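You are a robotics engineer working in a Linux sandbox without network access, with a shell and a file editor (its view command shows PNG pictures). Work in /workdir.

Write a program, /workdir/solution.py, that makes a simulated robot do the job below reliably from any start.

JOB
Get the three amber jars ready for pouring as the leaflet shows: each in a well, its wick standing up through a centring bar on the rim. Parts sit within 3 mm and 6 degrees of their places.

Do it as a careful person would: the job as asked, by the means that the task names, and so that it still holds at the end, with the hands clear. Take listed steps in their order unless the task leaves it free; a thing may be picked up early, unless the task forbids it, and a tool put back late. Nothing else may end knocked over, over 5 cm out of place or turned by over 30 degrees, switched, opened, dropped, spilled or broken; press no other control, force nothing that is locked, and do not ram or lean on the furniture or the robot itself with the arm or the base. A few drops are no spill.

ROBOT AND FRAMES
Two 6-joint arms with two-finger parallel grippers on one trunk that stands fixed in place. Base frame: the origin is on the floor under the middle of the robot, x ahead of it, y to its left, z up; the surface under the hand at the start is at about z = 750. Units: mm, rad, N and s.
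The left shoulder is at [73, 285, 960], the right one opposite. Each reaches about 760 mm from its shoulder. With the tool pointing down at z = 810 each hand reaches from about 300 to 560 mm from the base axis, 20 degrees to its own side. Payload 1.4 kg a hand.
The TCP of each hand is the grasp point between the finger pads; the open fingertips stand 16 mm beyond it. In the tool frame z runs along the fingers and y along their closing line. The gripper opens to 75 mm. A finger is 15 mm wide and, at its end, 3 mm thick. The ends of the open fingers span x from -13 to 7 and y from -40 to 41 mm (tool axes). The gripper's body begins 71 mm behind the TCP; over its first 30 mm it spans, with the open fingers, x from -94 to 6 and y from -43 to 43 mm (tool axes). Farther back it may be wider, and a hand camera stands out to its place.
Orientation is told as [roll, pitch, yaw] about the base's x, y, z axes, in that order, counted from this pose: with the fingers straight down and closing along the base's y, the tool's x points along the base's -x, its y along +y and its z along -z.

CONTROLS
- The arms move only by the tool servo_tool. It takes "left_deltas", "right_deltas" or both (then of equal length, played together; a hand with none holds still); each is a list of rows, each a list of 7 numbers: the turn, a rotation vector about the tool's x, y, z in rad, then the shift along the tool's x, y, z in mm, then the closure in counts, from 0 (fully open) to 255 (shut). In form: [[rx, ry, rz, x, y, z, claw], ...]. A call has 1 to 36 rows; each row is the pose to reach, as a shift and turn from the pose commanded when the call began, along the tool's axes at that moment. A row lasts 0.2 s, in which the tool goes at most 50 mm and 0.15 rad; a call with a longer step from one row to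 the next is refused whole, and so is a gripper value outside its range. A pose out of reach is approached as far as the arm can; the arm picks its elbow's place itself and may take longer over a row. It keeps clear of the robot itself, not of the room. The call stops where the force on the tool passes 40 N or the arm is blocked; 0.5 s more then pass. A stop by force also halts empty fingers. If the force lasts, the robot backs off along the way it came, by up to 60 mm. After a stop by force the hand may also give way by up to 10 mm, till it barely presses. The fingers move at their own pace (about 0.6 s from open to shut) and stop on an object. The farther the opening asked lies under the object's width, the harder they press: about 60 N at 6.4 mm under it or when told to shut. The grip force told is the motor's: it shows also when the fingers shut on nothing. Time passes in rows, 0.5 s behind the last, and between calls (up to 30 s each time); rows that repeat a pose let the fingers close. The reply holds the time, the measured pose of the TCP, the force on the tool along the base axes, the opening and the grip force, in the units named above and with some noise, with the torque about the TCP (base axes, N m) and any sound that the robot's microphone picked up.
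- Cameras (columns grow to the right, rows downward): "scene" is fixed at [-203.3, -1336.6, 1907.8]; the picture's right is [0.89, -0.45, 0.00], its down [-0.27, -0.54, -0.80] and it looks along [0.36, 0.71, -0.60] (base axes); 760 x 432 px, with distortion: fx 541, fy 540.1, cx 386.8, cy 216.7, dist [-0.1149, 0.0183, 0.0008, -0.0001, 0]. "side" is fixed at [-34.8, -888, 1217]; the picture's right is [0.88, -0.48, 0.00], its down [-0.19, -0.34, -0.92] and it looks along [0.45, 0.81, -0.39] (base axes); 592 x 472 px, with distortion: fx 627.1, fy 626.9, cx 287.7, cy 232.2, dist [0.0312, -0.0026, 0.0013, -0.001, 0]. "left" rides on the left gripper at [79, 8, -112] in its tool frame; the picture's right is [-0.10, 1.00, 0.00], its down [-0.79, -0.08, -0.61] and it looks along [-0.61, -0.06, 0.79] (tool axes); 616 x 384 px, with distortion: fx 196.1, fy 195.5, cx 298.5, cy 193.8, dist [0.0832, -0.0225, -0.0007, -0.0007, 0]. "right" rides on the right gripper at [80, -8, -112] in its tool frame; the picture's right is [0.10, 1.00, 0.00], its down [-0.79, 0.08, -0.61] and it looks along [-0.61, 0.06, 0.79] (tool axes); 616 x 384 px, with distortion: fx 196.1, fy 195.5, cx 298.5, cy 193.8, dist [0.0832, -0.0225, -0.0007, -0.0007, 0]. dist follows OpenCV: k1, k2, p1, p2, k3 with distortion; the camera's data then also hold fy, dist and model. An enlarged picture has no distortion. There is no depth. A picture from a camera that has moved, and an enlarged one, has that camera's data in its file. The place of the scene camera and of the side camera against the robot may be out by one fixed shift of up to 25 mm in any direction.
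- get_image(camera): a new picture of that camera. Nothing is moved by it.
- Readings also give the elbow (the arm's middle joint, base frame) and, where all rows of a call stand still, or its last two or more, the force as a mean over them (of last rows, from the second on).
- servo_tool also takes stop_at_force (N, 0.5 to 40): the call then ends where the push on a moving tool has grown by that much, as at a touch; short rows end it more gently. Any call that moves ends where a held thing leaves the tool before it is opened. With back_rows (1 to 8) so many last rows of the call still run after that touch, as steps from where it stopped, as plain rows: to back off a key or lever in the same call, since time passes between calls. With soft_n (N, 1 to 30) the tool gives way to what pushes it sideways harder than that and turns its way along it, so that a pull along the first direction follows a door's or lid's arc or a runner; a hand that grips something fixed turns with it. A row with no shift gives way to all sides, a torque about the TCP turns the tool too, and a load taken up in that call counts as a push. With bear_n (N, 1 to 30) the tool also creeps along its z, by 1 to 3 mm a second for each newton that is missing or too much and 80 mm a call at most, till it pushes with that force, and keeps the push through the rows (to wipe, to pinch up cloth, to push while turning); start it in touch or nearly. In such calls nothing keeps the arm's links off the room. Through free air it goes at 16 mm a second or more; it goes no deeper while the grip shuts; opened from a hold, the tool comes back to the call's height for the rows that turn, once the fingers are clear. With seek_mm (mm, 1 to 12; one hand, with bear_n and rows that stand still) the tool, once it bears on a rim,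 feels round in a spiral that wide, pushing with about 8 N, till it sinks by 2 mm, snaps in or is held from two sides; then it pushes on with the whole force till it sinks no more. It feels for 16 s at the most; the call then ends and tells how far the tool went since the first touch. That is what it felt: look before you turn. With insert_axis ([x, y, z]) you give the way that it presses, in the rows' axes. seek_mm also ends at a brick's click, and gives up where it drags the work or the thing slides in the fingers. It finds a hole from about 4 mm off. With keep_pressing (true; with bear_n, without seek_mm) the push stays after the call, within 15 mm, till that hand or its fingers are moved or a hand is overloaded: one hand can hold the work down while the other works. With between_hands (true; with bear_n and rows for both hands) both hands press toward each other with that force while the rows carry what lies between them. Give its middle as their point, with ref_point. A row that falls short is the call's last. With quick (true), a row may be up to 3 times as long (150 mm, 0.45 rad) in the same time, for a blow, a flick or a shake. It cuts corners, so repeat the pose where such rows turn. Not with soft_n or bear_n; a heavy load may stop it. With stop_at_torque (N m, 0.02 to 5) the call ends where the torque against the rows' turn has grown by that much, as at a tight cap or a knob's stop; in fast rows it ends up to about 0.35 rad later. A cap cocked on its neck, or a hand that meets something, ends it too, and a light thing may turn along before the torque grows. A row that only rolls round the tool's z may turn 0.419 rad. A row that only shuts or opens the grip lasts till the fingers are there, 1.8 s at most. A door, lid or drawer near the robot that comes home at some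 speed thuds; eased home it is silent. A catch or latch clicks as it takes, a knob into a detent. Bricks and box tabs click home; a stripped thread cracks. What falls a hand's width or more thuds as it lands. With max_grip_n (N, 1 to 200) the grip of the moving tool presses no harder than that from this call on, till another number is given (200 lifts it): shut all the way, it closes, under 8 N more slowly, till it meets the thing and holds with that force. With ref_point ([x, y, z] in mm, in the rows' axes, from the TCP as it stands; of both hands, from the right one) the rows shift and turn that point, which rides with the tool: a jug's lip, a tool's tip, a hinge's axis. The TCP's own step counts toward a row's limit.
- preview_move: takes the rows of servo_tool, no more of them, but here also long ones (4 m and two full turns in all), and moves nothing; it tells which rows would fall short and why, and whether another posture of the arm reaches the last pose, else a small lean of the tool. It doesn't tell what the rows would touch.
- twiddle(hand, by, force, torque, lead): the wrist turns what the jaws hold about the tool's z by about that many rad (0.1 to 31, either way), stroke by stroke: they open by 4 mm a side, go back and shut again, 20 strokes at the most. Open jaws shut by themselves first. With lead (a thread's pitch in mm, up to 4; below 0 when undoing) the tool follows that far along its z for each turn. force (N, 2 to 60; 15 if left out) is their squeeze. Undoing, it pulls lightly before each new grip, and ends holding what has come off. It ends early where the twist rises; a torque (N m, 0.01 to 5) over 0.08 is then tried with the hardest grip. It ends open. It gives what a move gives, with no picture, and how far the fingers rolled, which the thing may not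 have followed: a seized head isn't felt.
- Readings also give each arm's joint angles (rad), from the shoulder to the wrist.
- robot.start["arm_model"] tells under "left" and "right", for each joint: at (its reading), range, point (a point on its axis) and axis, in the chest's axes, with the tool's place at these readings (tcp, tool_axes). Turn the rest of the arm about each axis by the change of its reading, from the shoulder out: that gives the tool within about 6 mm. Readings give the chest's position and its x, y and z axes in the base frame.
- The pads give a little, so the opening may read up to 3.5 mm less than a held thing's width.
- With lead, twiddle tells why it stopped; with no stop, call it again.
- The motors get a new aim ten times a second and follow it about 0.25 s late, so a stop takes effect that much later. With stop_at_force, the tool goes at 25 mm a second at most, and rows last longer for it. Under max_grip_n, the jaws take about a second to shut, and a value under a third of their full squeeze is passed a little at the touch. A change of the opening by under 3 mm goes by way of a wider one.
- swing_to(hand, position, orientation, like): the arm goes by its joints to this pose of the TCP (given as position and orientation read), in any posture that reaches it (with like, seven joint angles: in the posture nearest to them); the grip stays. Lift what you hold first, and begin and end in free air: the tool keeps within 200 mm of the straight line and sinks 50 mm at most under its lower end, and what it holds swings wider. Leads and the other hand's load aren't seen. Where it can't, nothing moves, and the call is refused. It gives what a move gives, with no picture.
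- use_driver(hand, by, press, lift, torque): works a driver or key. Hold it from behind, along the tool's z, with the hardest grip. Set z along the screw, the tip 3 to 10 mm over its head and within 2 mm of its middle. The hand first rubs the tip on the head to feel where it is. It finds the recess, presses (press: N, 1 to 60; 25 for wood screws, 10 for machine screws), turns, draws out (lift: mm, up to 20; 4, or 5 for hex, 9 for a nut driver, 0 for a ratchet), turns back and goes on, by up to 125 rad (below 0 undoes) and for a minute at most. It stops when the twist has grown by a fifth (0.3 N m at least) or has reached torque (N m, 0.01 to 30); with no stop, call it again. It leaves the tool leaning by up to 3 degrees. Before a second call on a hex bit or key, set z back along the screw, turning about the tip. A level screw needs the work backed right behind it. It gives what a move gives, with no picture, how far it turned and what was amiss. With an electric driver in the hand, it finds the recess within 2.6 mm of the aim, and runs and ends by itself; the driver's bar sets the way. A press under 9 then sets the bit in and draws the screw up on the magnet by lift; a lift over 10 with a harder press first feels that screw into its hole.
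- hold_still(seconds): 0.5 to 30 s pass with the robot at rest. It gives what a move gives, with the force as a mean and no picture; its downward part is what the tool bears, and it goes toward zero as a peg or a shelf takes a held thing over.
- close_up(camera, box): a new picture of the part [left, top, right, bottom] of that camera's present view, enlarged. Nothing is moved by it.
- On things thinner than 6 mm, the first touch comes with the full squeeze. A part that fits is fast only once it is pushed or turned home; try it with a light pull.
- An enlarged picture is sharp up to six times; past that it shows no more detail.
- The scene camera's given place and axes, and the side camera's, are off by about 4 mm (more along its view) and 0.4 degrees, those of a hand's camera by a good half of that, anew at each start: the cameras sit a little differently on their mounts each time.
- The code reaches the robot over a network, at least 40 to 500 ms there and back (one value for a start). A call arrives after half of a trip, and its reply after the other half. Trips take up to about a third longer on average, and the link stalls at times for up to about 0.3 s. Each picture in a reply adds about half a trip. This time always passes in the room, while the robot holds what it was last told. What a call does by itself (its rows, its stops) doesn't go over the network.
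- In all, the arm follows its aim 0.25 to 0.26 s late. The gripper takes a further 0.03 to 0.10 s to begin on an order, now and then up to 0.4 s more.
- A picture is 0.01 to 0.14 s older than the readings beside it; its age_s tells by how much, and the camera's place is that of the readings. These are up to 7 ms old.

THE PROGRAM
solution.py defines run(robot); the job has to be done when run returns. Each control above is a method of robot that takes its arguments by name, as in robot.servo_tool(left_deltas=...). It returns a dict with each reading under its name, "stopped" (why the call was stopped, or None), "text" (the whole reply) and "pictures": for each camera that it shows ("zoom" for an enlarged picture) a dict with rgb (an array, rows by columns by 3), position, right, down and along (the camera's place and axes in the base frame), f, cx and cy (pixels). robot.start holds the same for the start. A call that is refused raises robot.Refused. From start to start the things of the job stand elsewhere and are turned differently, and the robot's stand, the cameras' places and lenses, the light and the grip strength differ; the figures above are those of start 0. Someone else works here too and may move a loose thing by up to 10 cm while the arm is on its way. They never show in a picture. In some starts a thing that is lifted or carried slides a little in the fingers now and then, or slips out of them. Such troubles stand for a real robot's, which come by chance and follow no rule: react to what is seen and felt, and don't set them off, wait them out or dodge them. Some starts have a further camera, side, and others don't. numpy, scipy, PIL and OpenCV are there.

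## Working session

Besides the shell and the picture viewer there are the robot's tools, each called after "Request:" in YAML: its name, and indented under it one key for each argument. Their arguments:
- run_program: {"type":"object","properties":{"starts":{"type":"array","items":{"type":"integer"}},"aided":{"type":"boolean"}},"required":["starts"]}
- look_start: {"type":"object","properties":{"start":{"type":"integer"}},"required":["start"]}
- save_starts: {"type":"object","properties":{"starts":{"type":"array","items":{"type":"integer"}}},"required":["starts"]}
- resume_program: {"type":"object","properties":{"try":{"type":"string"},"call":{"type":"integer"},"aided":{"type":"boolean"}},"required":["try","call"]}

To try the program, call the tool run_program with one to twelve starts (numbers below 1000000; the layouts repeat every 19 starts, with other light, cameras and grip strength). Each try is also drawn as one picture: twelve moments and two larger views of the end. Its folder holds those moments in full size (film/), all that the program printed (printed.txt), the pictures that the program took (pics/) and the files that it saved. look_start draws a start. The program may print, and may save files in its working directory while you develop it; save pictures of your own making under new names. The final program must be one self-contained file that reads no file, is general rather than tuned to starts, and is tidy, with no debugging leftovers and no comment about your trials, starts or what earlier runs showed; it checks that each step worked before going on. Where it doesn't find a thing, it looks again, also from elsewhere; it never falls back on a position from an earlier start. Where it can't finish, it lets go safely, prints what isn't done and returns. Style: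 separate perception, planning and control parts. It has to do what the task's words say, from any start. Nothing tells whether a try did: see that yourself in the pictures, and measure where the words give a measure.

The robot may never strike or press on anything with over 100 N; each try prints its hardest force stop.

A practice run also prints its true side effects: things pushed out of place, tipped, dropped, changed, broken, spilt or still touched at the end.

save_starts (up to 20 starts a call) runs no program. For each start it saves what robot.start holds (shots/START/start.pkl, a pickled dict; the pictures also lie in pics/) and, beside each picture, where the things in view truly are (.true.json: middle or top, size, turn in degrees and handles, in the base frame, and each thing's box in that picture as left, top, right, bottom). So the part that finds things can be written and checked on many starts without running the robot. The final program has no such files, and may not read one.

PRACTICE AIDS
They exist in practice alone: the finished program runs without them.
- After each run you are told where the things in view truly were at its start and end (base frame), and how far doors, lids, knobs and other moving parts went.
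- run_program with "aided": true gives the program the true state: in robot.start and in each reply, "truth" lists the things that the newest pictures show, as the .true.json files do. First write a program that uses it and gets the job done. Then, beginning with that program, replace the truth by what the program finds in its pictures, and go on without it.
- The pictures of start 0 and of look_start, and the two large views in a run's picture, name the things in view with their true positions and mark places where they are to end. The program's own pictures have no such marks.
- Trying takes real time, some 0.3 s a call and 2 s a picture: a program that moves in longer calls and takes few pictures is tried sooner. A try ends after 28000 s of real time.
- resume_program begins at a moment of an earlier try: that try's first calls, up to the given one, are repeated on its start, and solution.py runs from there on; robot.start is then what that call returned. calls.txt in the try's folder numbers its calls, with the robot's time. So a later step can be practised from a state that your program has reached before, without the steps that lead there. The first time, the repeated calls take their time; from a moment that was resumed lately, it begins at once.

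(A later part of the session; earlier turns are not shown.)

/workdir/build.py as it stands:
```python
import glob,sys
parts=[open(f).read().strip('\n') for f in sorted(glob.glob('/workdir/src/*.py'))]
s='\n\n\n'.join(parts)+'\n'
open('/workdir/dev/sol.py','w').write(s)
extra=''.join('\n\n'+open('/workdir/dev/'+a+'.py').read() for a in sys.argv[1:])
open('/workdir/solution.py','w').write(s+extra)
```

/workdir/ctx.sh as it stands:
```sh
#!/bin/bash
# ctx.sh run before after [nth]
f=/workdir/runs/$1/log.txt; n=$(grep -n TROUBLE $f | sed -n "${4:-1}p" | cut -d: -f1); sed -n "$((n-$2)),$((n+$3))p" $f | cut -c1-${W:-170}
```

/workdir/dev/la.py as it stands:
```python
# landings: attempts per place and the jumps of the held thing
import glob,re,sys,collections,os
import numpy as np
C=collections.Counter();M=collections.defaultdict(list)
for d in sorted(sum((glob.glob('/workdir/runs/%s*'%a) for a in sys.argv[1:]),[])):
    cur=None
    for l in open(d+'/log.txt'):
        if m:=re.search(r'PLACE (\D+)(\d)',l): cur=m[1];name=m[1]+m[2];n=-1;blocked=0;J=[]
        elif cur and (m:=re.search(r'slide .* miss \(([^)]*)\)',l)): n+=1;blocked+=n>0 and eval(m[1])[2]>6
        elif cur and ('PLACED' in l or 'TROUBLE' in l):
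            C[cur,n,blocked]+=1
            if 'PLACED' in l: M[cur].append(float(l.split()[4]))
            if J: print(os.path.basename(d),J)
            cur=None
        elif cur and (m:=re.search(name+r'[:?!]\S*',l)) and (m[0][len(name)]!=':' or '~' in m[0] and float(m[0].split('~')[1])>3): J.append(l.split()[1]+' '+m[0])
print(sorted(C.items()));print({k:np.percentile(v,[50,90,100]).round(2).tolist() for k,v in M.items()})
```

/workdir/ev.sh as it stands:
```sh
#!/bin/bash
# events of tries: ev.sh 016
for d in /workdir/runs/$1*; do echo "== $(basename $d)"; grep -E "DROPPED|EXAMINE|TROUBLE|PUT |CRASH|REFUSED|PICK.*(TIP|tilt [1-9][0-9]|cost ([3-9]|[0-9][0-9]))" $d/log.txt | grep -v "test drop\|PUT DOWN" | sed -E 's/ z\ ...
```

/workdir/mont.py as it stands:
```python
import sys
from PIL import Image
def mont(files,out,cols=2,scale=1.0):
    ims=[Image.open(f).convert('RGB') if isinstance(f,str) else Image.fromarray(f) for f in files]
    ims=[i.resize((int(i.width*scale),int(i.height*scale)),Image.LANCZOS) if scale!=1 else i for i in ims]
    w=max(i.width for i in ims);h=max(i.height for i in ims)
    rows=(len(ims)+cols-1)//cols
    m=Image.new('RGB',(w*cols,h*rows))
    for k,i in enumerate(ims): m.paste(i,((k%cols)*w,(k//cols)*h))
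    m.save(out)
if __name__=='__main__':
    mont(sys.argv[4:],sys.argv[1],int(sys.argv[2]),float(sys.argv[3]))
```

Request:
run_program:
  starts: [98,99,100,101,102,103,104,105,106,107,108,109]

```text
start 98: the program ran to its end; ended at 564 s after 242 calls; force stops 0; side effects: none; picture: runs/025_start98/film.png
truly, at the start (base frame, mm): amber votive jar middle [566.0, 238.0, 779.0], turned -130.0 degrees; waxed votive wick middle [408.0, -344.0, 797.0], turned -68.0 degrees; teal centring bar middle [600.0, -322.0, 756.0], turned -139.0 degrees; amber votive jar middle [627.0, -155.0, 779.0], turned -89.0 degrees; waxed votive wick middle [464.0, -322.0, 797.0], turned -68.0 degrees; teal centring bar middle [390.0, -108.0, 756.0], turned -111.0 degrees; amber votive jar middle [408.0, 117.0, 779.0], turned -161.0 degrees; waxed votive wick middle [520.0, -299.0, 797.0], turned -68.0 degrees; teal centring bar middle [674.0, -245.0, 756.0], turned 81.0 degrees; green plastic wax scraper middle [250.0, -730.0, 753.0], turned -85.0 degrees; yellow sponge middle [160.0, -730.0, 763.0]; cream jar candle middle [60.0, -715.0, 784.0], turned 180.0 degrees; blue dried flower middle [332.0, -755.0, 756.0], turned -132.0 degrees; blue dried flower middle [360.0, -755.0, 756.0], turned -150.0 degrees; cooling plate middle [515.0, -100.0, 762.0], turned -90.0 degrees; wick stand middle [464.0, -322.0, 755.0], turned -68.0 degrees
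truly, at the end (base frame, mm): amber votive jar middle [514.0, -12.0, 791.0], turned -161.0 degrees; waxed votive wick middle [514.0, -188.0, 810.0], turned -54.0 degrees; teal centring bar middle [515.0, -100.0, 820.0], turned -180.0 degrees; amber votive jar middle [515.0, -99.0, 791.0], turned -69.0 degrees; waxed votive wick middle [516.0, -100.0, 810.0], turned -43.0 degrees; teal centring bar middle [514.0, -188.0, 820.0], turned -180.0 degrees; amber votive jar middle [515.0, -189.0, 791.0], turned 159.0 degrees; waxed votive wick middle [515.0, -13.0, 810.0], turned -40.0 degrees; teal centring bar middle [514.0, -13.0, 820.0], turned 0.0 degrees; wick stand middle [464.0, -322.0, 755.0], turned -68.0 degrees; green plastic wax scraper middle [250.0, -730.0, 753.0], turned -85.0 degrees; yellow sponge middle [160.0, -730.0, 763.0]; cooling plate middle [515.0, -100.0, 762.0], turned -90.0 degrees; blue dried flower middle [332.0, -755.0, 756.0], turned -132.0 degrees; blue dried flower middle [360.0, -755.0, 756.0], turned -150.0 degrees; blue dried flower middle [388.0, -754.0, 756.0], turned -161.0 degrees

start 99: the program ran to its end; ended at 695 s after 262 calls; force stops 0; side effects: none; picture: runs/025_start99/film.png
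truly, at the start (base frame, mm): amber votive jar middle [321.0, 234.0, 779.0], turned 53.0 degrees; waxed votive wick middle [406.0, -225.0, 797.0], turned -93.0 degrees; teal centring bar middle [317.0, -68.0, 756.0], turned -122.0 degrees; amber votive jar middle [355.0, 142.0, 779.0], turned -88.0 degrees; waxed votive wick middle [466.0, -229.0, 797.0], turned -93.0 degrees; teal centring bar middle [387.0, -29.0, 756.0], turned -97.0 degrees; amber votive jar middle [468.0, 264.0, 779.0], turned 59.0 degrees; waxed votive wick middle [526.0, -232.0, 797.0], turned -93.0 degrees; teal centring bar middle [480.0, -401.0, 756.0], turned -38.0 degrees; cooling plate middle [465.0, -50.0, 762.0], turned -90.0 degrees; wick stand middle [466.0, -229.0, 755.0], turned -93.0 degrees
truly, at the end (base frame, mm): amber votive jar middle [464.0, 38.0, 791.0], turned 43.0 degrees; waxed votive wick middle [464.0, -138.0, 810.0], turned -85.0 degrees; teal centring bar middle [464.0, -51.0, 820.0], turned 179.0 degrees; amber votive jar middle [465.0, -138.0, 791.0], turned -118.0 degrees; waxed votive wick middle [465.0, -51.0, 810.0], turned -78.0 degrees; teal centring bar middle [463.0, 38.0, 820.0], turned -1.0 degrees; amber votive jar middle [465.0, -51.0, 791.0], turned 18.0 degrees; waxed votive wick middle [465.0, 38.0, 811.0], turned -68.0 degrees; teal centring bar middle [464.0, -138.0, 820.0], turned 0.0 degrees; wick stand middle [466.0, -229.0, 755.0], turned -93.0 degrees; green plastic wax scraper middle [200.0, -680.0, 753.0], turned -85.0 degrees; blue dried flower middle [282.0, -705.0, 756.0], turned -132.0 degrees; blue dried flower middle [310.0, -705.0, 756.0], turned -150.0 degrees; blue dried flower middle [338.0, -704.0, 756.0], turned -161.0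 degrees; blue dried flower middle [297.0, -720.0, 761.0], turned -172.0 degrees; blue dried flower middle [326.0, -720.0, 761.0], turned -163.0 degrees
truly, parts that move: yellow flower box lid turns from 0 (shut) to 115 (open) degrees: -0 at the start, -0 to -0 on the way, -0 at the end; blue flower box lid turns from 0 (shut) to 115 (open) degrees: -0 at the start, -0 to -0 on the way, -0 at the end

start 100: the program ran to its end; ended at 766 s after 334 calls; force stops 0; side effects: none; picture: runs/025_start100/film.png
truly, at the start (base frame, mm): amber votive jar middle [595.0, 8.0, 779.0], turned -88.0 degrees; waxed votive wick middle [398.0, -243.0, 797.0], turned -90.0 degrees; teal centring bar middle [445.0, -428.0, 756.0], turned 39.0 degrees; amber votive jar middle [571.0, 203.0, 779.0], turned 14.0 degrees; waxed votive wick middle [458.0, -243.0, 797.0], turned -90.0 degrees; teal centring bar middle [525.0, -347.0, 756.0], turned 104.0 degrees; amber votive jar middle [371.0, 174.0, 779.0], turned -99.0 degrees; waxed votive wick middle [518.0, -244.0, 797.0], turned -90.0 degrees; teal centring bar middle [361.0, -126.0, 756.0], turned -66.0 degrees; wick stand middle [458.0, -243.0, 755.0], turned -90.0 degrees; cooling plate middle [465.0, -50.0, 762.0], turned -90.0 degrees; leaflet middle [748.0, -158.0, 883.0], turned -94.0 degrees
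truly, at the end (base frame, mm): amber votive jar middle [464.0, -139.0, 791.0], turned -118.0 degrees; waxed votive wick middle [464.0, -51.0, 810.0], turned -78.0 degrees; teal centring bar middle [464.0, -50.0, 820.0], turned 1.0 degrees; amber votive jar middle [464.0, -50.0, 791.0], turned -21.0 degrees; waxed votive wick middle [464.0, -139.0, 810.0], turned -88.0 degrees; teal centring bar middle [464.0, -139.0, 820.0], turned 179.0 degrees; amber votive jar middle [465.0, 39.0, 791.0], turned -112.0 degrees; waxed votive wick middle [464.0, 38.0, 810.0], turned -64.0 degrees; teal centring bar middle [464.0, 37.0, 820.0], turned -1.0 degrees; wick stand middle [458.0, -243.0, 755.0], turned -91.0 degrees; green plastic wax scraper middle [200.0, -680.0, 753.0], turned -85.0 degrees; blue dried flower middle [282.0, -705.0, 756.0], turned -132.0 degrees; blue dried flower middle [310.0, -705.0, 756.0], turned -150.0 degrees; blue dried flower middle [338.0, -704.0, 756.0], turned -161.0 degrees; blue dried flower middle [297.0, -720.0, 761.0], turned -172.0 degrees; blue dried flower middle [326.0, -720.0, 761.0], turned -163.0 degrees

start 101: the program ran to its end; ended at 585 s after 249 calls; force stops 0; side effects: none; picture: runs/025_start101/film.png
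truly, at the start (base frame, mm): amber votive jar middle [387.0, 205.0, 779.0], turned -46.0 degrees; waxed votive wick middle [483.0, -254.0, 797.0], turned -91.0 degrees; teal centring bar middle [616.0, -160.0, 756.0], turned 42.0 degrees; amber votive jar middle [541.0, 174.0, 779.0], turned 43.0 degrees; waxed votive wick middle [543.0, -255.0, 797.0], turned -91.0 degrees; teal centring bar middle [329.0, -322.0, 756.0], turned 91.0 degrees; amber votive jar middle [351.0, 314.0, 779.0], turned 47.0 degrees; waxed votive wick middle [603.0, -256.0, 797.0], turned -91.0 degrees; teal centring bar middle [436.0, -384.0, 756.0], turned -166.0 degrees; cooling plate middle [465.0, -50.0, 762.0], turned -90.0 degrees; wick stand middle [543.0, -255.0, 755.0], turned -91.0 degrees
truly, at the end (base frame, mm): amber votive jar middle [466.0, -138.0, 791.0], turned -86.0 degrees; waxed votive wick middle [465.0, -139.0, 810.0], turned -87.0 degrees; teal centring bar middle [465.0, 38.0, 820.0], turned 0.0 degrees; amber votive jar middle [466.0, -49.0, 791.0], turned 22.0 degrees; waxed votive wick middle [466.0, -50.0, 810.0], turned -77.0 degrees; teal centring bar middle [466.0, -138.0, 820.0], turned 180.0 degrees; amber votive jar middle [465.0, 39.0, 791.0], turned 6.0 degrees; waxed votive wick middle [466.0, 38.0, 810.0], turned -64.0 degrees; teal centring bar middle [465.0, -50.0, 820.0], turned 179.0 degrees; wick stand middle [543.0, -255.0, 755.0], turned -91.0 degrees; green plastic wax scraper middle [200.0, -680.0, 753.0], turned -85.0 degrees; blue dried flower middle [282.0, -705.0, 756.0], turned -132.0 degrees; blue dried flower middle [310.0, -705.0, 756.0], turned -150.0 degrees; blue dried flower middle [338.0, -704.0, 756.0], turned -161.0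 degrees; blue dried flower middle [297.0, -720.0, 761.0], turned -172.0 degrees; blue dried flower middle [326.0, -720.0, 761.0], turned -163.0 degrees

start 102: the program ran to its end; ended at 642 s after 260 calls; force stops 0; side effects: none; picture: runs/025_start102/film.png
truly, at the start (base frame, mm): amber votive jar middle [571.0, 191.0, 779.0], turned -146.0 degrees; waxed votive wick middle [344.0, -247.0, 797.0], turned -90.0 degrees; teal centring bar middle [235.0, -138.0, 756.0], turned 138.0 degrees; amber votive jar middle [413.0, 143.0, 779.0], turned -41.0 degrees; waxed votive wick middle [404.0, -247.0, 797.0], turned -90.0 degrees; teal centring bar middle [527.0, -144.0, 756.0], turned -105.0 degrees; amber votive jar middle [375.0, 271.0, 779.0], turned -47.0 degrees; waxed votive wick middle [464.0, -248.0, 797.0], turned -90.0 degrees; teal centring bar middle [260.0, -273.0, 756.0], turned 54.0 degrees; cooling plate middle [365.0, -50.0, 762.0], turned -90.0 degrees; wick stand middle [404.0, -247.0, 755.0], turned -90.0 degrees; leaflet middle [688.0, -97.0, 883.0], turned -95.0 degrees
truly, at the end (base frame, mm): amber votive jar middle [365.0, -139.0, 791.0], turned 164.0 degrees; waxed votive wick middle [365.0, -138.0, 810.0], turned -80.0 degrees; teal centring bar middle [365.0, 39.0, 820.0], turned -180.0 degrees; amber votive jar middle [365.0, -50.0, 791.0], turned -71.0 degrees; waxed votive wick middle [365.0, -49.0, 810.0], turned -68.0 degrees; teal centring bar middle [364.0, -50.0, 820.0], turned 179.0 degrees; amber votive jar middle [365.0, 38.0, 791.0], turned -87.0 degrees; waxed votive wick middle [365.0, 39.0, 810.0], turned -56.0 degrees; teal centring bar middle [364.0, -139.0, 820.0], turned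 0.0 degrees; wick stand middle [404.0, -247.0, 755.0], turned -90.0 degrees; yellow dried flower middle [352.0, -694.0, 756.0], turned -103.0 degrees; blue dried flower middle [238.0, -704.0, 756.0], turned -161.0 degrees; yellow dried flower middle [380.0, -695.0, 756.0], turned -138.0 degrees; blue dried flower middle [210.0, -705.0, 756.0], turned -150.0 degrees; yellow dried flower middle [367.0, -709.0, 761.0], turned -170.0 degrees; yellow dried flower middle [408.0, -695.0, 756.0], turned -136.0 degrees

start 103: the program ran to its end; ended at 1026 s after 380 calls; force stops 0; side effects: none; picture: runs/025_start103/film.png
truly, at the start (base frame, mm): amber votive jar middle [294.0, 407.0, 779.0], turned 103.0 degrees; waxed votive wick middle [578.0, 58.0, 797.0], turned -33.0 degrees; teal centring bar middle [677.0, -54.0, 756.0], turned -12.0 degrees; amber votive jar middle [359.0, 502.0, 779.0], turned 172.0 degrees; waxed votive wick middle [610.0, 109.0, 797.0], turned -33.0 degrees; teal centring bar middle [546.0, 322.0, 756.0], turned 36.0 degrees; amber votive jar middle [537.0, 413.0, 779.0], turned -127.0 degrees; waxed votive wick middle [642.0, 160.0, 797.0], turned -33.0 degrees; teal centring bar middle [371.0, 127.0, 756.0], turned -8.0 degrees; cooling plate middle [470.0, 258.0, 762.0], turned -45.0 degrees; pink jar candle middle [527.0, -576.0, 784.0], turned -135.0 degrees; cream jar candle middle [583.0, -499.0, 784.0], turned -135.0 degrees; yellow sponge middle [665.0, -438.0, 763.0]; wick stand middle [610.0, 109.0, 755.0], turned -33.0 degrees; empty candle jar middle [647.0, -576.0, 784.0], turned -135.0 degrees
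truly, at the end (base frame, mm): amber votive jar middle [408.0, 320.0, 791.0], turned 59.0 degrees; waxed votive wick middle [469.0, 258.0, 810.0], turned -22.0 degrees; teal centring bar middle [531.0, 196.0, 820.0], turned 45.0 degrees; amber votive jar middle [469.0, 258.0, 791.0], turned 126.0 degrees; waxed votive wick middle [407.0, 319.0, 810.0], turned -13.0 degrees; teal centring bar middle [408.0, 319.0, 820.0], turned 45.0 degrees; amber votive jar middle [531.0, 196.0, 791.0], turned -158.0 degrees; waxed votive wick middle [532.0, 196.0, 810.0], turned -33.0 degrees; teal centring bar middle [469.0, 258.0, 820.0], turned 45.0 degrees; cooling plate middle [470.0, 258.0, 762.0], turned -45.0 degrees; pink jar candle middle [527.0, -576.0, 784.0], turned -135.0 degrees; cream jar candle middle [583.0, -499.0, 784.0], turned -135.0 degrees; wick stand middle [610.0, 109.0, 755.0], turned -33.0 degrees; yellow sponge middle [665.0, -438.0, 763.0]

start 104: the program ran to its end; ended at 600 s after 257 calls; force stops 0; side effects: none; picture: runs/025_start104/film.png
truly, at the start (base frame, mm): amber votive jar middle [611.0, 48.0, 779.0], turned 128.0 degrees; waxed votive wick middle [432.0, -324.0, 797.0], turned -64.0 degrees; teal centring bar middle [335.0, -333.0, 756.0], turned -4.0 degrees; amber votive jar middle [636.0, -66.0, 779.0], turned 172.0 degrees; waxed votive wick middle [485.0, -297.0, 797.0], turned -64.0 degrees; teal centring bar middle [348.0, -101.0, 756.0], turned -177.0 degrees; amber votive jar middle [447.0, 209.0, 779.0], turned -59.0 degrees; waxed votive wick middle [539.0, -271.0, 797.0], turned -64.0 degrees; teal centring bar middle [338.0, -250.0, 756.0], turned 130.0 degrees; wick stand middle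 [485.0, -297.0, 755.0], turned -64.0 degrees; cooling plate middle [465.0, -50.0, 762.0], turned -90.0 degrees
truly, at the end (base frame, mm): amber votive jar middle [465.0, -138.0, 791.0], turned 108.0 degrees; waxed votive wick middle [465.0, -139.0, 810.0], turned -44.0 degrees; teal centring bar middle [466.0, -139.0, 820.0], turned 0.0 degrees; amber votive jar middle [464.0, -49.0, 791.0], turned -178.0 degrees; waxed votive wick middle [464.0, -51.0, 810.0], turned -35.0 degrees; teal centring bar middle [464.0, -51.0, 820.0], turned 180.0 degrees; amber votive jar middle [465.0, 38.0, 791.0], turned -80.0 degrees; waxed votive wick middle [464.0, 37.0, 810.0], turned -31.0 degrees; teal centring bar middle [464.0, 38.0, 820.0], turned 180.0 degrees; wick stand middle [485.0, -297.0, 755.0], turned -64.0 degrees; green plastic wax scraper middle [200.0, -680.0, 753.0], turned -85.0 degrees; blue dried flower middle [282.0, -705.0, 756.0], turned -132.0 degrees; blue dried flower middle [310.0, -705.0, 756.0], turned -150.0 degrees; blue dried flower middle [338.0, -704.0, 756.0], turned -161.0 degrees; blue dried flower middle [297.0, -720.0, 761.0], turned -172.0 degrees; blue dried flower middle [326.0, -720.0, 761.0], turned -163.0 degrees
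truly, parts that move: blue flower box lid turns from 0 (shut) to 115 (open) degrees: -0 at the start, -0 to -0 on the way, -0 at the end; yellow flower box lid turns from 0 (shut) to 115 (open) degrees: -0 at the start, -0 to -0 on the way, -0 at the end

start 105: the program ran to its end; ended at 786 s after 319 calls; force stops 0; side effects: none; picture: runs/025_start105/film.png
truly, at the start (base frame, mm): amber votive jar middle [394.0, 129.0, 779.0], turned 35.0 degrees; waxed votive wick middle [396.0, -351.0, 797.0], turned -60.0 degrees; teal centring bar middle [306.0, -54.0, 756.0], turned -121.0 degrees; amber votive jar middle [556.0, 197.0, 779.0], turned -10.0 degrees; waxed votive wick middle [448.0, -321.0, 797.0], turned -60.0 degrees; teal centring bar middle [287.0, -448.0, 756.0], turned -33.0 degrees; amber votive jar middle [458.0, 280.0, 779.0], turned -103.0 degrees; waxed votive wick middle [500.0, -291.0, 797.0], turned -60.0 degrees; teal centring bar middle [323.0, -185.0, 756.0], turned -135.0 degrees; cooling plate middle [415.0, -100.0, 762.0], turned -90.0 degrees; wick stand middle [448.0, -321.0, 755.0], turned -60.0 degrees; leaflet middle [650.0, -117.0, 883.0], turned -90.0 degrees
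truly, at the end (base frame, mm): amber votive jar middle [415.0, -188.0, 791.0], turned -4.0 degrees; waxed votive wick middle [415.0, -189.0, 810.0], turned -34.0 degrees; teal centring bar middle [415.0, -12.0, 820.0], turned 180.0 degrees; amber votive jar middle [416.0, -101.0, 791.0], turned -50.0 degrees; waxed votive wick middle [415.0, -101.0, 810.0], turned -35.0 degrees; teal centring bar middle [416.0, -101.0, 820.0], turned 0.0 degrees; amber votive jar middle [414.0, -12.0, 791.0], turned -84.0 degrees; waxed votive wick middle [414.0, -12.0, 810.0], turned -104.0 degrees; teal centring bar middle [415.0, -188.0, 820.0], turned 180.0 degrees; wick stand middle [448.0, -321.0, 755.0], turned -60.0 degrees; cooling plate middle [415.0, -100.0, 762.0], turned -90.0 degrees; green plastic wax scraper middle [150.0, -730.0, 753.0], turned -85.0 degrees; blue dried flower middle [288.0, -754.0, 756.0], turned -161.0 degrees; blue dried flower middle [260.0, -755.0, 756.0], turned -150.0 degrees; blue dried flower middle [232.0, -755.0, 756.0], turned -132.0 degrees; yellow dried flower middle [402.0, -744.0, 756.0], turned -103.0 degrees

start 106: the program ran to its end; ended at 618 s after 272 calls; force stops 0; side effects: none; picture: runs/025_start106/film.png
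truly, at the start (base frame, mm): amber votive jar middle [563.0, 28.0, 779.0], turned 87.0 degrees; waxed votive wick middle [510.0, -274.0, 797.0], turned -92.0 degrees; teal centring bar middle [348.0, 0.0, 756.0], turned 0.0 degrees; amber votive jar middle [543.0, 135.0, 779.0], turned -164.0 degrees; waxed votive wick middle [570.0, -277.0, 797.0], turned -92.0 degrees; teal centring bar middle [383.0, -276.0, 756.0], turned -137.0 degrees; amber votive jar middle [397.0, 237.0, 779.0], turned -92.0 degrees; waxed votive wick middle [630.0, -279.0, 797.0], turned -92.0 degrees; teal centring bar middle [354.0, -190.0, 756.0], turned 1.0 degrees; cooling plate middle [465.0, -50.0, 762.0], turned -90.0 degrees; wick stand middle [570.0, -277.0, 755.0], turned -92.0 degrees
truly, at the end (base frame, mm): amber votive jar middle [465.0, -139.0, 791.0], turned 67.0 degrees; waxed votive wick middle [463.0, -138.0, 810.0], turned -85.0 degrees; teal centring bar middle [466.0, 38.0, 820.0], turned 0.0 degrees; amber votive jar middle [465.0, -50.0, 791.0], turned 166.0 degrees; waxed votive wick middle [465.0, -51.0, 810.0], turned -74.0 degrees; teal centring bar middle [464.0, -138.0, 820.0], turned -180.0 degrees; amber votive jar middle [466.0, 39.0, 791.0], turned -112.0 degrees; waxed votive wick middle [466.0, 38.0, 810.0], turned -69.0 degrees; teal centring bar middle [465.0, -50.0, 820.0], turned 0.0 degrees; green plastic wax scraper middle [200.0, -680.0, 753.0], turned -85.0 degrees; blue dried flower middle [282.0, -705.0, 756.0], turned -132.0 degrees; blue dried flower middle [310.0, -705.0, 756.0], turned -150.0 degrees; blue dried flower middle [338.0, -704.0, 756.0], turned -161.0 degrees; blue dried flower middle [297.0, -720.0, 761.0], turned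 -172.0 degrees; wick stand middle [570.0, -276.0, 755.0], turned -92.0 degrees; blue dried flower middle [326.0, -720.0, 761.0], turned -163.0 degrees

start 107: the program ran to its end; ended at 1031 s after 387 calls; force stops 0; side effects: none; picture: runs/025_start107/film.png
truly, at the start (base frame, mm): amber votive jar middle [453.0, 120.0, 779.0], turned 122.0 degrees; waxed votive wick middle [429.0, -208.0, 797.0], turned -110.0 degrees; teal centring bar middle [515.0, -439.0, 756.0], turned 39.0 degrees; amber votive jar middle [675.0, 117.0, 779.0], turned -135.0 degrees; waxed votive wick middle [485.0, -228.0, 797.0], turned -110.0 degrees; teal centring bar middle [665.0, -266.0, 756.0], turned 120.0 degrees; amber votive jar middle [433.0, 217.0, 779.0], turned -168.0 degrees; waxed votive wick middle [542.0, -248.0, 797.0], turned -110.0 degrees; teal centring bar middle [561.0, -324.0, 756.0], turned 138.0 degrees; wick stand middle [485.0, -228.0, 755.0], turned -110.0 degrees; cooling plate middle [565.0, 0.0, 762.0], turned -90.0 degrees; green plastic wax scraper middle [300.0, -630.0, 753.0], turned -85.0 degrees; yellow sponge middle [210.0, -630.0, 763.0]
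truly, at the end (base frame, mm): amber votive jar middle [564.0, 0.0, 791.0], turned 102.0 degrees; waxed votive wick middle [565.0, 88.0, 810.0], turned -87.0 degrees; teal centring bar middle [565.0, 87.0, 820.0], turned 0.0 degrees; amber votive jar middle [565.0, -88.0, 791.0], turned -135.0 degrees; waxed votive wick middle [564.0, -89.0, 810.0], turned -96.0 degrees; teal centring bar middle [564.0, 1.0, 820.0], turned 180.0 degrees; amber votive jar middle [565.0, 87.0, 791.0], turned -177.0 degrees; waxed votive wick middle [565.0, 1.0, 810.0], turned -85.0 degrees; teal centring bar middle [564.0, -88.0, 820.0], turned 180.0 degrees; green plastic wax scraper middle [300.0, -630.0, 753.0], turned -85.0 degrees; yellow sponge middle [210.0, -630.0, 763.0]; wick stand middle [485.0, -228.0, 755.0], turned -110.0 degrees; cream jar candle middle [110.0, -615.0, 784.0], turned 180.0 degrees; blue dried flower middle [382.0, -655.0, 756.0], turned -132.0 degrees; blue dried flower middle [410.0, -655.0, 756.0], turned -150.0 degrees; blue dried flower middle [397.0, -670.0, 761.0], turned -172.0 degrees
truly, parts that move: blue flower box lid turns from 0 (shut) to 115 (open) degrees: -0 at the start, -0 to -0 on the way, -0 at the end

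start 108: the program ran to its end; ended at 610 s after 255 calls; force stops 0; side effects: none; picture: runs/025_start108/film.png
truly, at the start (base frame, mm): amber votive jar middle [451.0, 194.0, 779.0], turned -46.0 degrees; waxed votive wick middle [470.0, -296.0, 797.0], turned -84.0 degrees; teal centring bar middle [332.0, -422.0, 756.0], turned -21.0 degrees; amber votive jar middle [594.0, -58.0, 779.0], turned -101.0 degrees; waxed votive wick middle [530.0, -290.0, 797.0], turned -84.0 degrees; teal centring bar middle [298.0, -343.0, 756.0], turned 124.0 degrees; amber votive jar middle [538.0, 144.0, 779.0], turned -177.0 degrees; waxed votive wick middle [589.0, -284.0, 797.0], turned -84.0 degrees; teal centring bar middle [693.0, -411.0, 756.0], turned -117.0 degrees; green plastic wax scraper middle [200.0, -680.0, 753.0], turned -85.0 degrees; yellow sponge middle [110.0, -680.0, 763.0]; blue dried flower middle [282.0, -705.0, 756.0], turned -132.0 degrees; blue dried flower middle [310.0, -705.0, 756.0], turned -150.0 degrees; blue dried flower middle [297.0, -720.0, 761.0], turned -172.0 degrees; blue flower box lid middle [308.0, -750.0, 792.0], turned to -0.0 degrees (shut 0.0, open 115.0); blue dried flower middle [338.0, -704.0, 756.0], turned -161.0 degrees
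truly, at the end (base frame, mm): amber votive jar middle [464.0, 38.0, 791.0], turned -55.0 degrees; waxed votive wick middle [465.0, -139.0, 810.0], turned -70.0 degrees; teal centring bar middle [465.0, -50.0, 820.0], turned 0.0 degrees; amber votive jar middle [465.0, -139.0, 791.0], turned -101.0 degrees; waxed votive wick middle [465.0, -50.0, 810.0], turned -60.0 degrees; teal centring bar middle [465.0, -139.0, 820.0], turned 180.0 degrees; amber votive jar middle [466.0, -50.0, 791.0], turned 153.0 degrees; waxed votive wick middle [463.0, 38.0, 810.0], turned -49.0 degrees; teal centring bar middle [464.0, 38.0, 820.0], turned 180.0 degrees; wick stand middle [530.0, -290.0, 755.0], turned -84.0 degrees; green plastic wax scraper middle [200.0, -680.0, 753.0], turned -85.0 degrees; blue dried flower middle [282.0, -705.0, 756.0], turned -132.0 degrees; blue dried flower middle [310.0, -705.0, 756.0], turned -150.0 degrees; blue dried flower middle [338.0, -704.0, 756.0], turned -161.0 degrees; blue dried flower middle [297.0, -720.0, 761.0], turned -172.0 degrees; blue dried flower middle [326.0, -720.0, 761.0], turned -163.0 degrees
truly, parts that move: blue flower box lid turns from 0 (shut) to 115 (open) degrees: -0 at the start, -0 to -0 on the way, -0 at the end

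start 109: the program ran to its end; ended at 627 s after 246 calls; force stops 0; side effects: none; picture: runs/025_start109/film.png
truly, at the start (base frame, mm): amber votive jar middle [324.0, 145.0, 779.0], turned -129.0 degrees; waxed votive wick middle [430.0, -250.0, 797.0], turned -86.0 degrees; teal centring bar middle [429.0, -382.0, 756.0], turned -95.0 degrees; amber votive jar middle [567.0, 48.0, 779.0], turned -111.0 degrees; waxed votive wick middle [490.0, -246.0, 797.0], turned -86.0 degrees; teal centring bar middle [586.0, -472.0, 756.0], turned 42.0 degrees; amber votive jar middle [576.0, -165.0, 779.0], turned -142.0 degrees; waxed votive wick middle [550.0, -242.0, 797.0], turned -86.0 degrees; teal centring bar middle [505.0, -332.0, 756.0], turned 175.0 degrees; green plastic wax scraper middle [200.0, -680.0, 753.0], turned -85.0 degrees; yellow sponge middle [110.0, -680.0, 763.0]; cooling plate middle [465.0, -50.0, 762.0], turned -90.0 degrees; blue dried flower middle [282.0, -705.0, 756.0], turned -132.0 degrees; blue dried flower middle [310.0, -705.0, 756.0], turned -150.0 degrees; blue dried flower middle [297.0, -720.0, 761.0], turned -172.0 degrees; blue flower box lid middle [308.0, -750.0, 792.0], turned to -0.0 degrees (shut 0.0, open 115.0)
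truly, at the end (base frame, mm): amber votive jar middle [464.0, 38.0, 791.0], turned -130.0 degrees; waxed votive wick middle [464.0, -138.0, 810.0], turned -86.0 degrees; teal centring bar middle [465.0, -138.0, 820.0], turned 0.0 degrees; amber votive jar middle [464.0, -50.0, 791.0], turned -131.0 degrees; waxed votive wick middle [464.0, -50.0, 810.0], turned -60.0 degrees; teal centring bar middle [463.0, 38.0, 820.0], turned 0.0 degrees; amber votive jar middle [465.0, -138.0, 791.0], turned -141.0 degrees; waxed votive wick middle [464.0, 38.0, 810.0], turned -50.0 degrees; teal centring bar middle [463.0, -49.0, 820.0], turned -180.0 degrees; wick stand middle [491.0, -246.0, 755.0], turned -86.0 degrees; green plastic wax scraper middle [200.0, -680.0, 753.0], turned -85.0 degrees; blue dried flower middle [282.0, -705.0, 756.0], turned -132.0 degrees; blue dried flower middle [310.0, -705.0, 756.0], turned -150.0 degrees; blue dried flower middle [338.0, -704.0, 756.0], turned -161.0 degrees; blue dried flower middle [297.0, -720.0, 761.0], turned -172.0 degrees; blue dried flower middle [326.0, -720.0, 761.0], turned -163.0 degrees
truly, parts that move: blue flower box lid turns from 0 (shut) to 115 (open) degrees: -0 at the start, -0 to -0 on the way, -0 at the end
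```

```bash
cd /workdir; W=130 ./ev.sh 025; cd dev; python la.py 025 | tail; grep -h "END cpu" ../runs/025*/log.txt | cut -c1-60
```

```text
== 025_start100
273 631 PUT bar1 (324,-18,750)
== 025_start101
== 025_start102
== 025_start103
 22 45 TROUBLE the jar has been moved
328 894 PICK bar2 right (682.7,-53.9,750) tilt 0 cost 6.6 lean 50 open 51 
342 924 PUT bar2 (480,99,750)
== 025_start104
== 025_start105
136 342 TROUBLE the wick has shifted in the fingers
187 476 PICK wick2 left (403.9,-20.1,774) tilt 37 cost 1.2 lean 25 open 30 
== 025_start106
== 025_start107
267 712 PUT bar1 (402,21,750)
320 854 PUT bar0 (441,-18,750)
== 025_start108
219 511 PICK bar1 right (690.2,-410.5,750) tilt 0 cost 3.9 lean 45 open 64 
== 025_start109
== 025_start98
214 500 PICK bar0 right (673.2,-245,749.9) tilt 0 cost 3.3 lean 45 open 57 
== 025_start99
233 617 PICK bar2 left (387.6,-30.4,750.1) tilt 0 cost 3.3 lean 40 open 51 
025_start103 ['pic88 wick2:90e5~3.8']
025_start104 ['pic25 jar2?:56/56/56', 'pic26 jar2?:53/54/55', 'pic27 jar2?:59/59/59']
025_start105 ['pic53 wick2:64/67/100~21.5']
025_start105 ['pic57 wick2:75/73/97e4~3.2']
025_start107 ['pic27 jar1?:58/60/60e4']
025_start98 ['pic18 jar1?:43/47/47e4']
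[(('bar', 1, 0), 35), (('bar', 2, 0), 3), (('jar', 1, 0), 36), (('wick', -1, 0), 1), (('wick', 1, 0), 23), (('wick', 2, 0), 12), (('wick', 3, 0), 4), (('wick', 4, 0), 3)]
{'jar': [0.36, 0.61, 0.66], 'wick': [0.22, 0.4, 1.27], 'bar': [0.24, 0.37, 0.44]}
334  766 END cpu 105 pictures 135 {'swing_to': 1.5, 'close_u
249  585 END cpu 73 pictures 100 {'swing_to': 1.6, 'close_up
260  642 END cpu 76 pictures 104 {'swing_to': 1.8, 'close_up
380 1026 END cpu 97 pictures 137 {'swing_to': 1.2, 'close_up
257  600 END cpu 73 pictures 104 {'swing_to': 1.7, 'close_up
319  786 END cpu 100 pictures 123 {'swing_to': 1.7, 'close_u
272  618 END cpu 75 pictures 111 {'swing_to': 1.8, 'close_up
387 1031 END cpu 112 pictures 151 {'swing_to': 2.0, 'close_u
255  610 END cpu 75 pictures 105 {'swing_to': 1.5, 'close_up
246  627 END cpu 72 pictures 100 {'swing_to': 2.1, 'close_up
242  564 END cpu 73 pictures 97 {'swing_to': 1.7, 'close_up'
262  694 END cpu 80 pictures 105 {'swing_to': 1.8, 'close_up
```

```bash
cd /workdir; W=175 ./ctx.sh 025_start105 6 26; grep -n "PICK wick2 left" -A14 runs/025_start105/log.txt | cut -c1-160
```

```text
132  333     shut 1.9
133         pic51 f553 stand:97e2 wick2?:58/69/28e6
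133  333   held (0.6,-0.3,1.5) 
133  333 PLACE wick2 on jar1 (0.2,0.3,7.0)
135         pic52 f196 plate:100e2~2.0
136         pic53 f501 plate:100e1 jar1:95 wick2:64/67/100~21.5
136  342 TROUBLE the wick has shifted in the fingers
136  342 PRINT Taking stock again: the wick has shifted in the fingers.
137  345     lift 11 went (0.5,-0.4,11.8)
137  345 PLACE wick2 on jar1 (0.2,0.3,7.0)
139         pic54 f196 plate:100e4 bar2:100e2
140         pic55 f559 plate:100e2 jar1:94 wick2:100
141  350     slide (-0.5,1.0,-9.8) miss (-0.9,-1.6,-1.1) q [-2 -1  7  1  0  4]
144  367     settle (0.9,1.6,-56.9) miss (0.4,-0.1,-0.7) q [-1 -2  5 -7 -1 -1]
145         pic56 f551 plate:98e2 jar1!:1/1/9 jar2:100e1 wick2:54/81/95e4~2.6
146  370     slide (-0.5,-0.2,-6.0) miss (1.4,2.0,-1.3) q [  1   0   6 -17   0   5]
147         pic57 f555 plate:96e2~1.0 jar1!:0/0/1 jar2:100e1 wick2:75/73/97e4~3.2
149  375     lift 50 went (0.6,0.2,51.7)
150         pic58 f559 plate:98e2 jar1:84/94/95 jar2:94e3 wick1:100e1 wick2:74/74/74~1.3
150  375   PLACED wick2 0.44 (1.0,0.9,0.0,-0.1,0.1,0.0) 
150  375 PICK wick0 right (395.5,-350.3,756.2) tilt 0 cost 0.7 lean 15 q [-0.1  0.3  2.1  0.4  1.6  0. ] open 30 
153         pic59 f196 plate:100e4~5.3 stand:100 bar0:100e1~2.8 bar1:79/82/79e2
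154         pic60 f557 stand:97 wick0:100e5
155  386     slide (0.2,-3.4,-20.6) miss (-1.2,1.0,-0.4) q [ 1 -4  7 -3 -3 -2]
156  392     settle (1.2,-1.0,-30.6) miss (0.8,0.3,0.4) q [ 1  0 -2  0  2  5]
157         pic61 f553 stand:95~1.1 wick0:100e5
158  398     settle (-1.0,-0.6,-1.7) miss (0.6,-0.7,0.1) q [-2  0  0 -3 -1  0]
159         pic62 f553 stand:98 wick0:100e5
160  401     shut 1.2
161  404     lift 22 went (-0.0,-0.2,21.5)
162  405     shut 1.2
163         pic63 f549 stand:97 wick0:100e6
163  405   held (-0.8,0.6,-0.6) 
159:187  476 PICK wick2 left (403.9,-20.1,774.0) tilt 37 cost 1.2 lean 25 q [0.5 0.8 1.4 0.7 1.1 0.4] open 30 
160-190         pic73 f196 plate:100~2.0 stand:92 bar0:86/97/97e6 bar1:83/85/83
161-191         pic74 f558 plate:99e5 jar1:90 jar2:80/80/80 wick1:93e5 wick2:86/93/97e6
162-192  488     slide (-0.2,-0.5,-22.8) miss (-0.8,0.2,-0.4) q [ 2 -5  8 -6  5  0]
163-193  491     slide (0.8,-0.2,-24.6) miss (-0.2,0.9,1.2) q [ 0 -4  2  4  4  0]
164-194         pic75 f555 plate:100e2~1.7 jar1:94 jar2:82/82/82e6 wick1:100e3 wick2:92e5
165-195  493     slide (0.8,0.4,-7.9) miss (0.5,-0.3,0.5) q [ 2 -1 -2  1  5  0]
166-196  495     shut 3.7
167-197  500     lift 75 went (0.8,-0.4,77.3)
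168-198         pic76 f555 plate:100e2 jar0:65/65/65e5 jar1:95e5 jar2:78/80/81e5 wick0:100e4 wick1:100e5 wick2:95~6.6
169-198  500   held (-1.1,-6.1,-5.0) 
170-198  500 PLACE wick2 on jar1 (-0.1,0.3,7.0)
171-200         pic77 f196 plate:100~1.5 stand:91 bar0:80/80/80 bar1:82/99 bar2:98
172-201         pic78 f513 plate:100e5 jar0:67/67/65 jar1:92 jar2:84/82/82 bar1:100e2 wick0:98e4 wick1:98e5 wick2:98
173-202  509     slide (0.1,0.5,-8.5) miss (0.5,-0.9,1.4) q [ 0 -2 -2 -1 -3  0]
--
181:210  530 PICK wick2 left (411.6,-11.4,769.1) tilt 0 cost 1.0 lean 15 q [ 0.7  0.7  1.3  0.8  1.5 -0.2] open 30 
182-213         pic82 f196 plate:100e6 stand:89e4 bar0:76/76/77 bar1:79/86/89 bar2:86/95/93
183-214         pic83 f559 plate:99e6 jar1:95 jar2:72/72/72e5 bar1:100e3 bar2:100e2 wick1:97e3 wick2:98e6
184-215  538     slide (1.2,-0.3,-19.2) miss (-0.1,-0.1,-1.2) q [ 0  0  5 -6  0 -2]
185-216  541     slide (0.1,0.1,-23.8) miss (-0.0,-0.2,-0.4) q [ 0 -2  5 -6  0  2]
186-217         pic84 f550 plate:100e5 jar0:100e1 jar1:95e6 jar2?:53/53/51e3 bar1:100e2 wick2:100e5
187-218  543     slide (0.2,0.5,-5.6) miss (-1.2,-0.0,0.4) q [ 2 -5  8 -3  0 -2]
188-219  545     shut 1.2
189-220  550     lift 75 went (-0.2,1.6,75.7)
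190-221         pic85 f553 plate:100e5~1.7 jar0:67/67/69 jar1:93e5 jar2:82/82/82 wick0:98e4 wick1:96e5 wick2:97e6
191-221  550   held (-0.2,-0.2,-0.4) 
192-221  550 PLACE wick2 on jar1 (-0.0,0.1,7.0)
193-223         pic86 f196 plate:100 stand:90 bar0:79/80/82 bar1:83/87/87 bar2:99
194-224         pic87 f534 plate:100e5 jar0:70/70/70 jar1:93 jar2:83/84/84 bar1:100e2 wick0:98e4 wick1:96e5 wick2:98e6
195-225  557     slide (0.1,0.2,-10.1) miss (-0.2,-0.2,1.9) q [ 1 -3 -2  3  1  0]
```

```bash
cd /workdir; sed -n '150,159p' runs/025_start105/log.txt | cut -c1-220; python mont.py /tmp/m.png 3 0.8 runs/025_start105/ov0{51,53,55,56,57,58,70,71,76}.jpg
```

```text
176  445     lift 50 went (1.3,0.7,51.6)
177         pic68 f557 plate:100e4 stand:100e2 jar0:90 jar1:90e1 jar2:94 wick0:100e6 wick1:98e5
177  445   PLACED wick0 0.21 (-0.5,-0.4,0.0,0.1,-0.0,-0.0) 
177  445 JOB _inspect []
180         pic69 f420 plate:100 jar0:77/77/77 jar1:90e6 jar2:88 bar2:95 wick0:100 wick1:100e6 wick2:68/100/100e1~1.8
182         pic70 f350 plate:100e6~1.3 jar0:95e6 jar1:83/83/83 jar2:91 bar1:79/86/87 bar2:98 wick0:85/84/85 wick1:100 wick2:100e5~9.9
184         pic71 f503 plate:100e6~2.2 jar0:87/87/87e6 jar1:95 jar2:91 bar1:75/78/78e5 wick0:100e6 wick1:95 wick2:98e6~3.3
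186         pic72 f384 plate:100e5 jar0:87/86/87 jar1:91e6 jar2:81/81/81 bar1:95e1 bar2:79/79/79 wick0:100e5 wick1:100e4 wick2:100e4
186  468 JOB _inspect -> False jar0:0.4 jar1:0.3 jar2:0.5 bar0:99.0 bar1:37.6 bar2:44.4 wick0:0.2 wick1:0.2 wick2:6.1
187  476 PICK wick2 left (403.9,-20.1,774.0) tilt 37 cost 1.2 lean 25 q [0.5 0.8 1.4 0.7 1.1 0.4] open 30 
```

View /tmp/m.png

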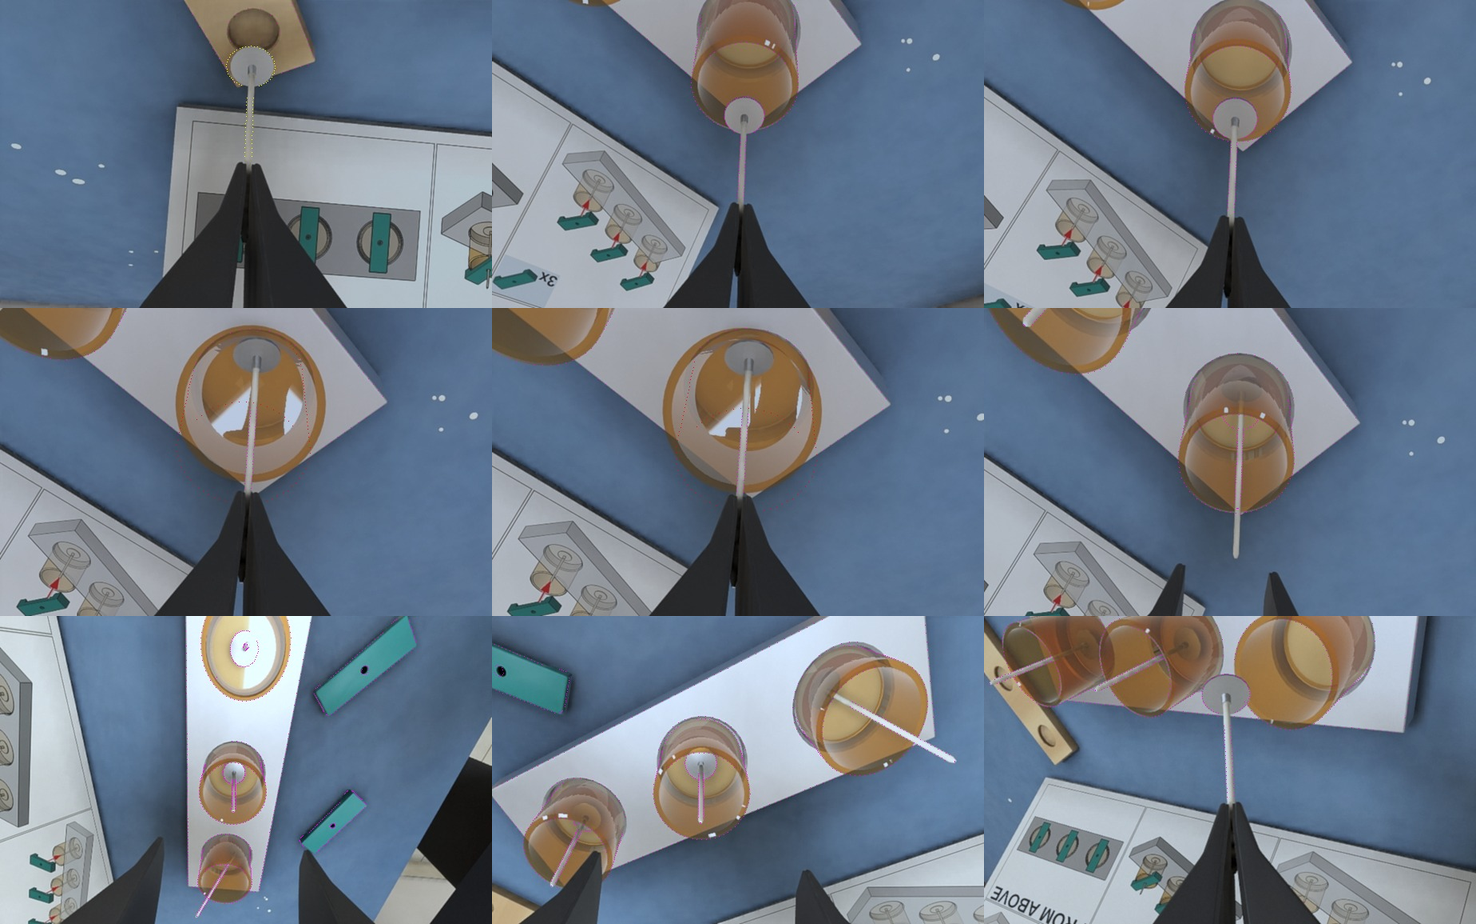

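```bash
cd /workdir; python build.py; tail -5 solution.py; grep -c "" solution.py; grep -nE "open\(|truth|pickle|imwrite" solution.py | grep -v "arm.open\|def open"; md5sum solution.py
```

```text
                  else f"All {shape.name}s are in place.")


def run(robot):
    Job(robot).run()
2136
b3826690ae3744ae7dd16340cb753838  solution.py
```

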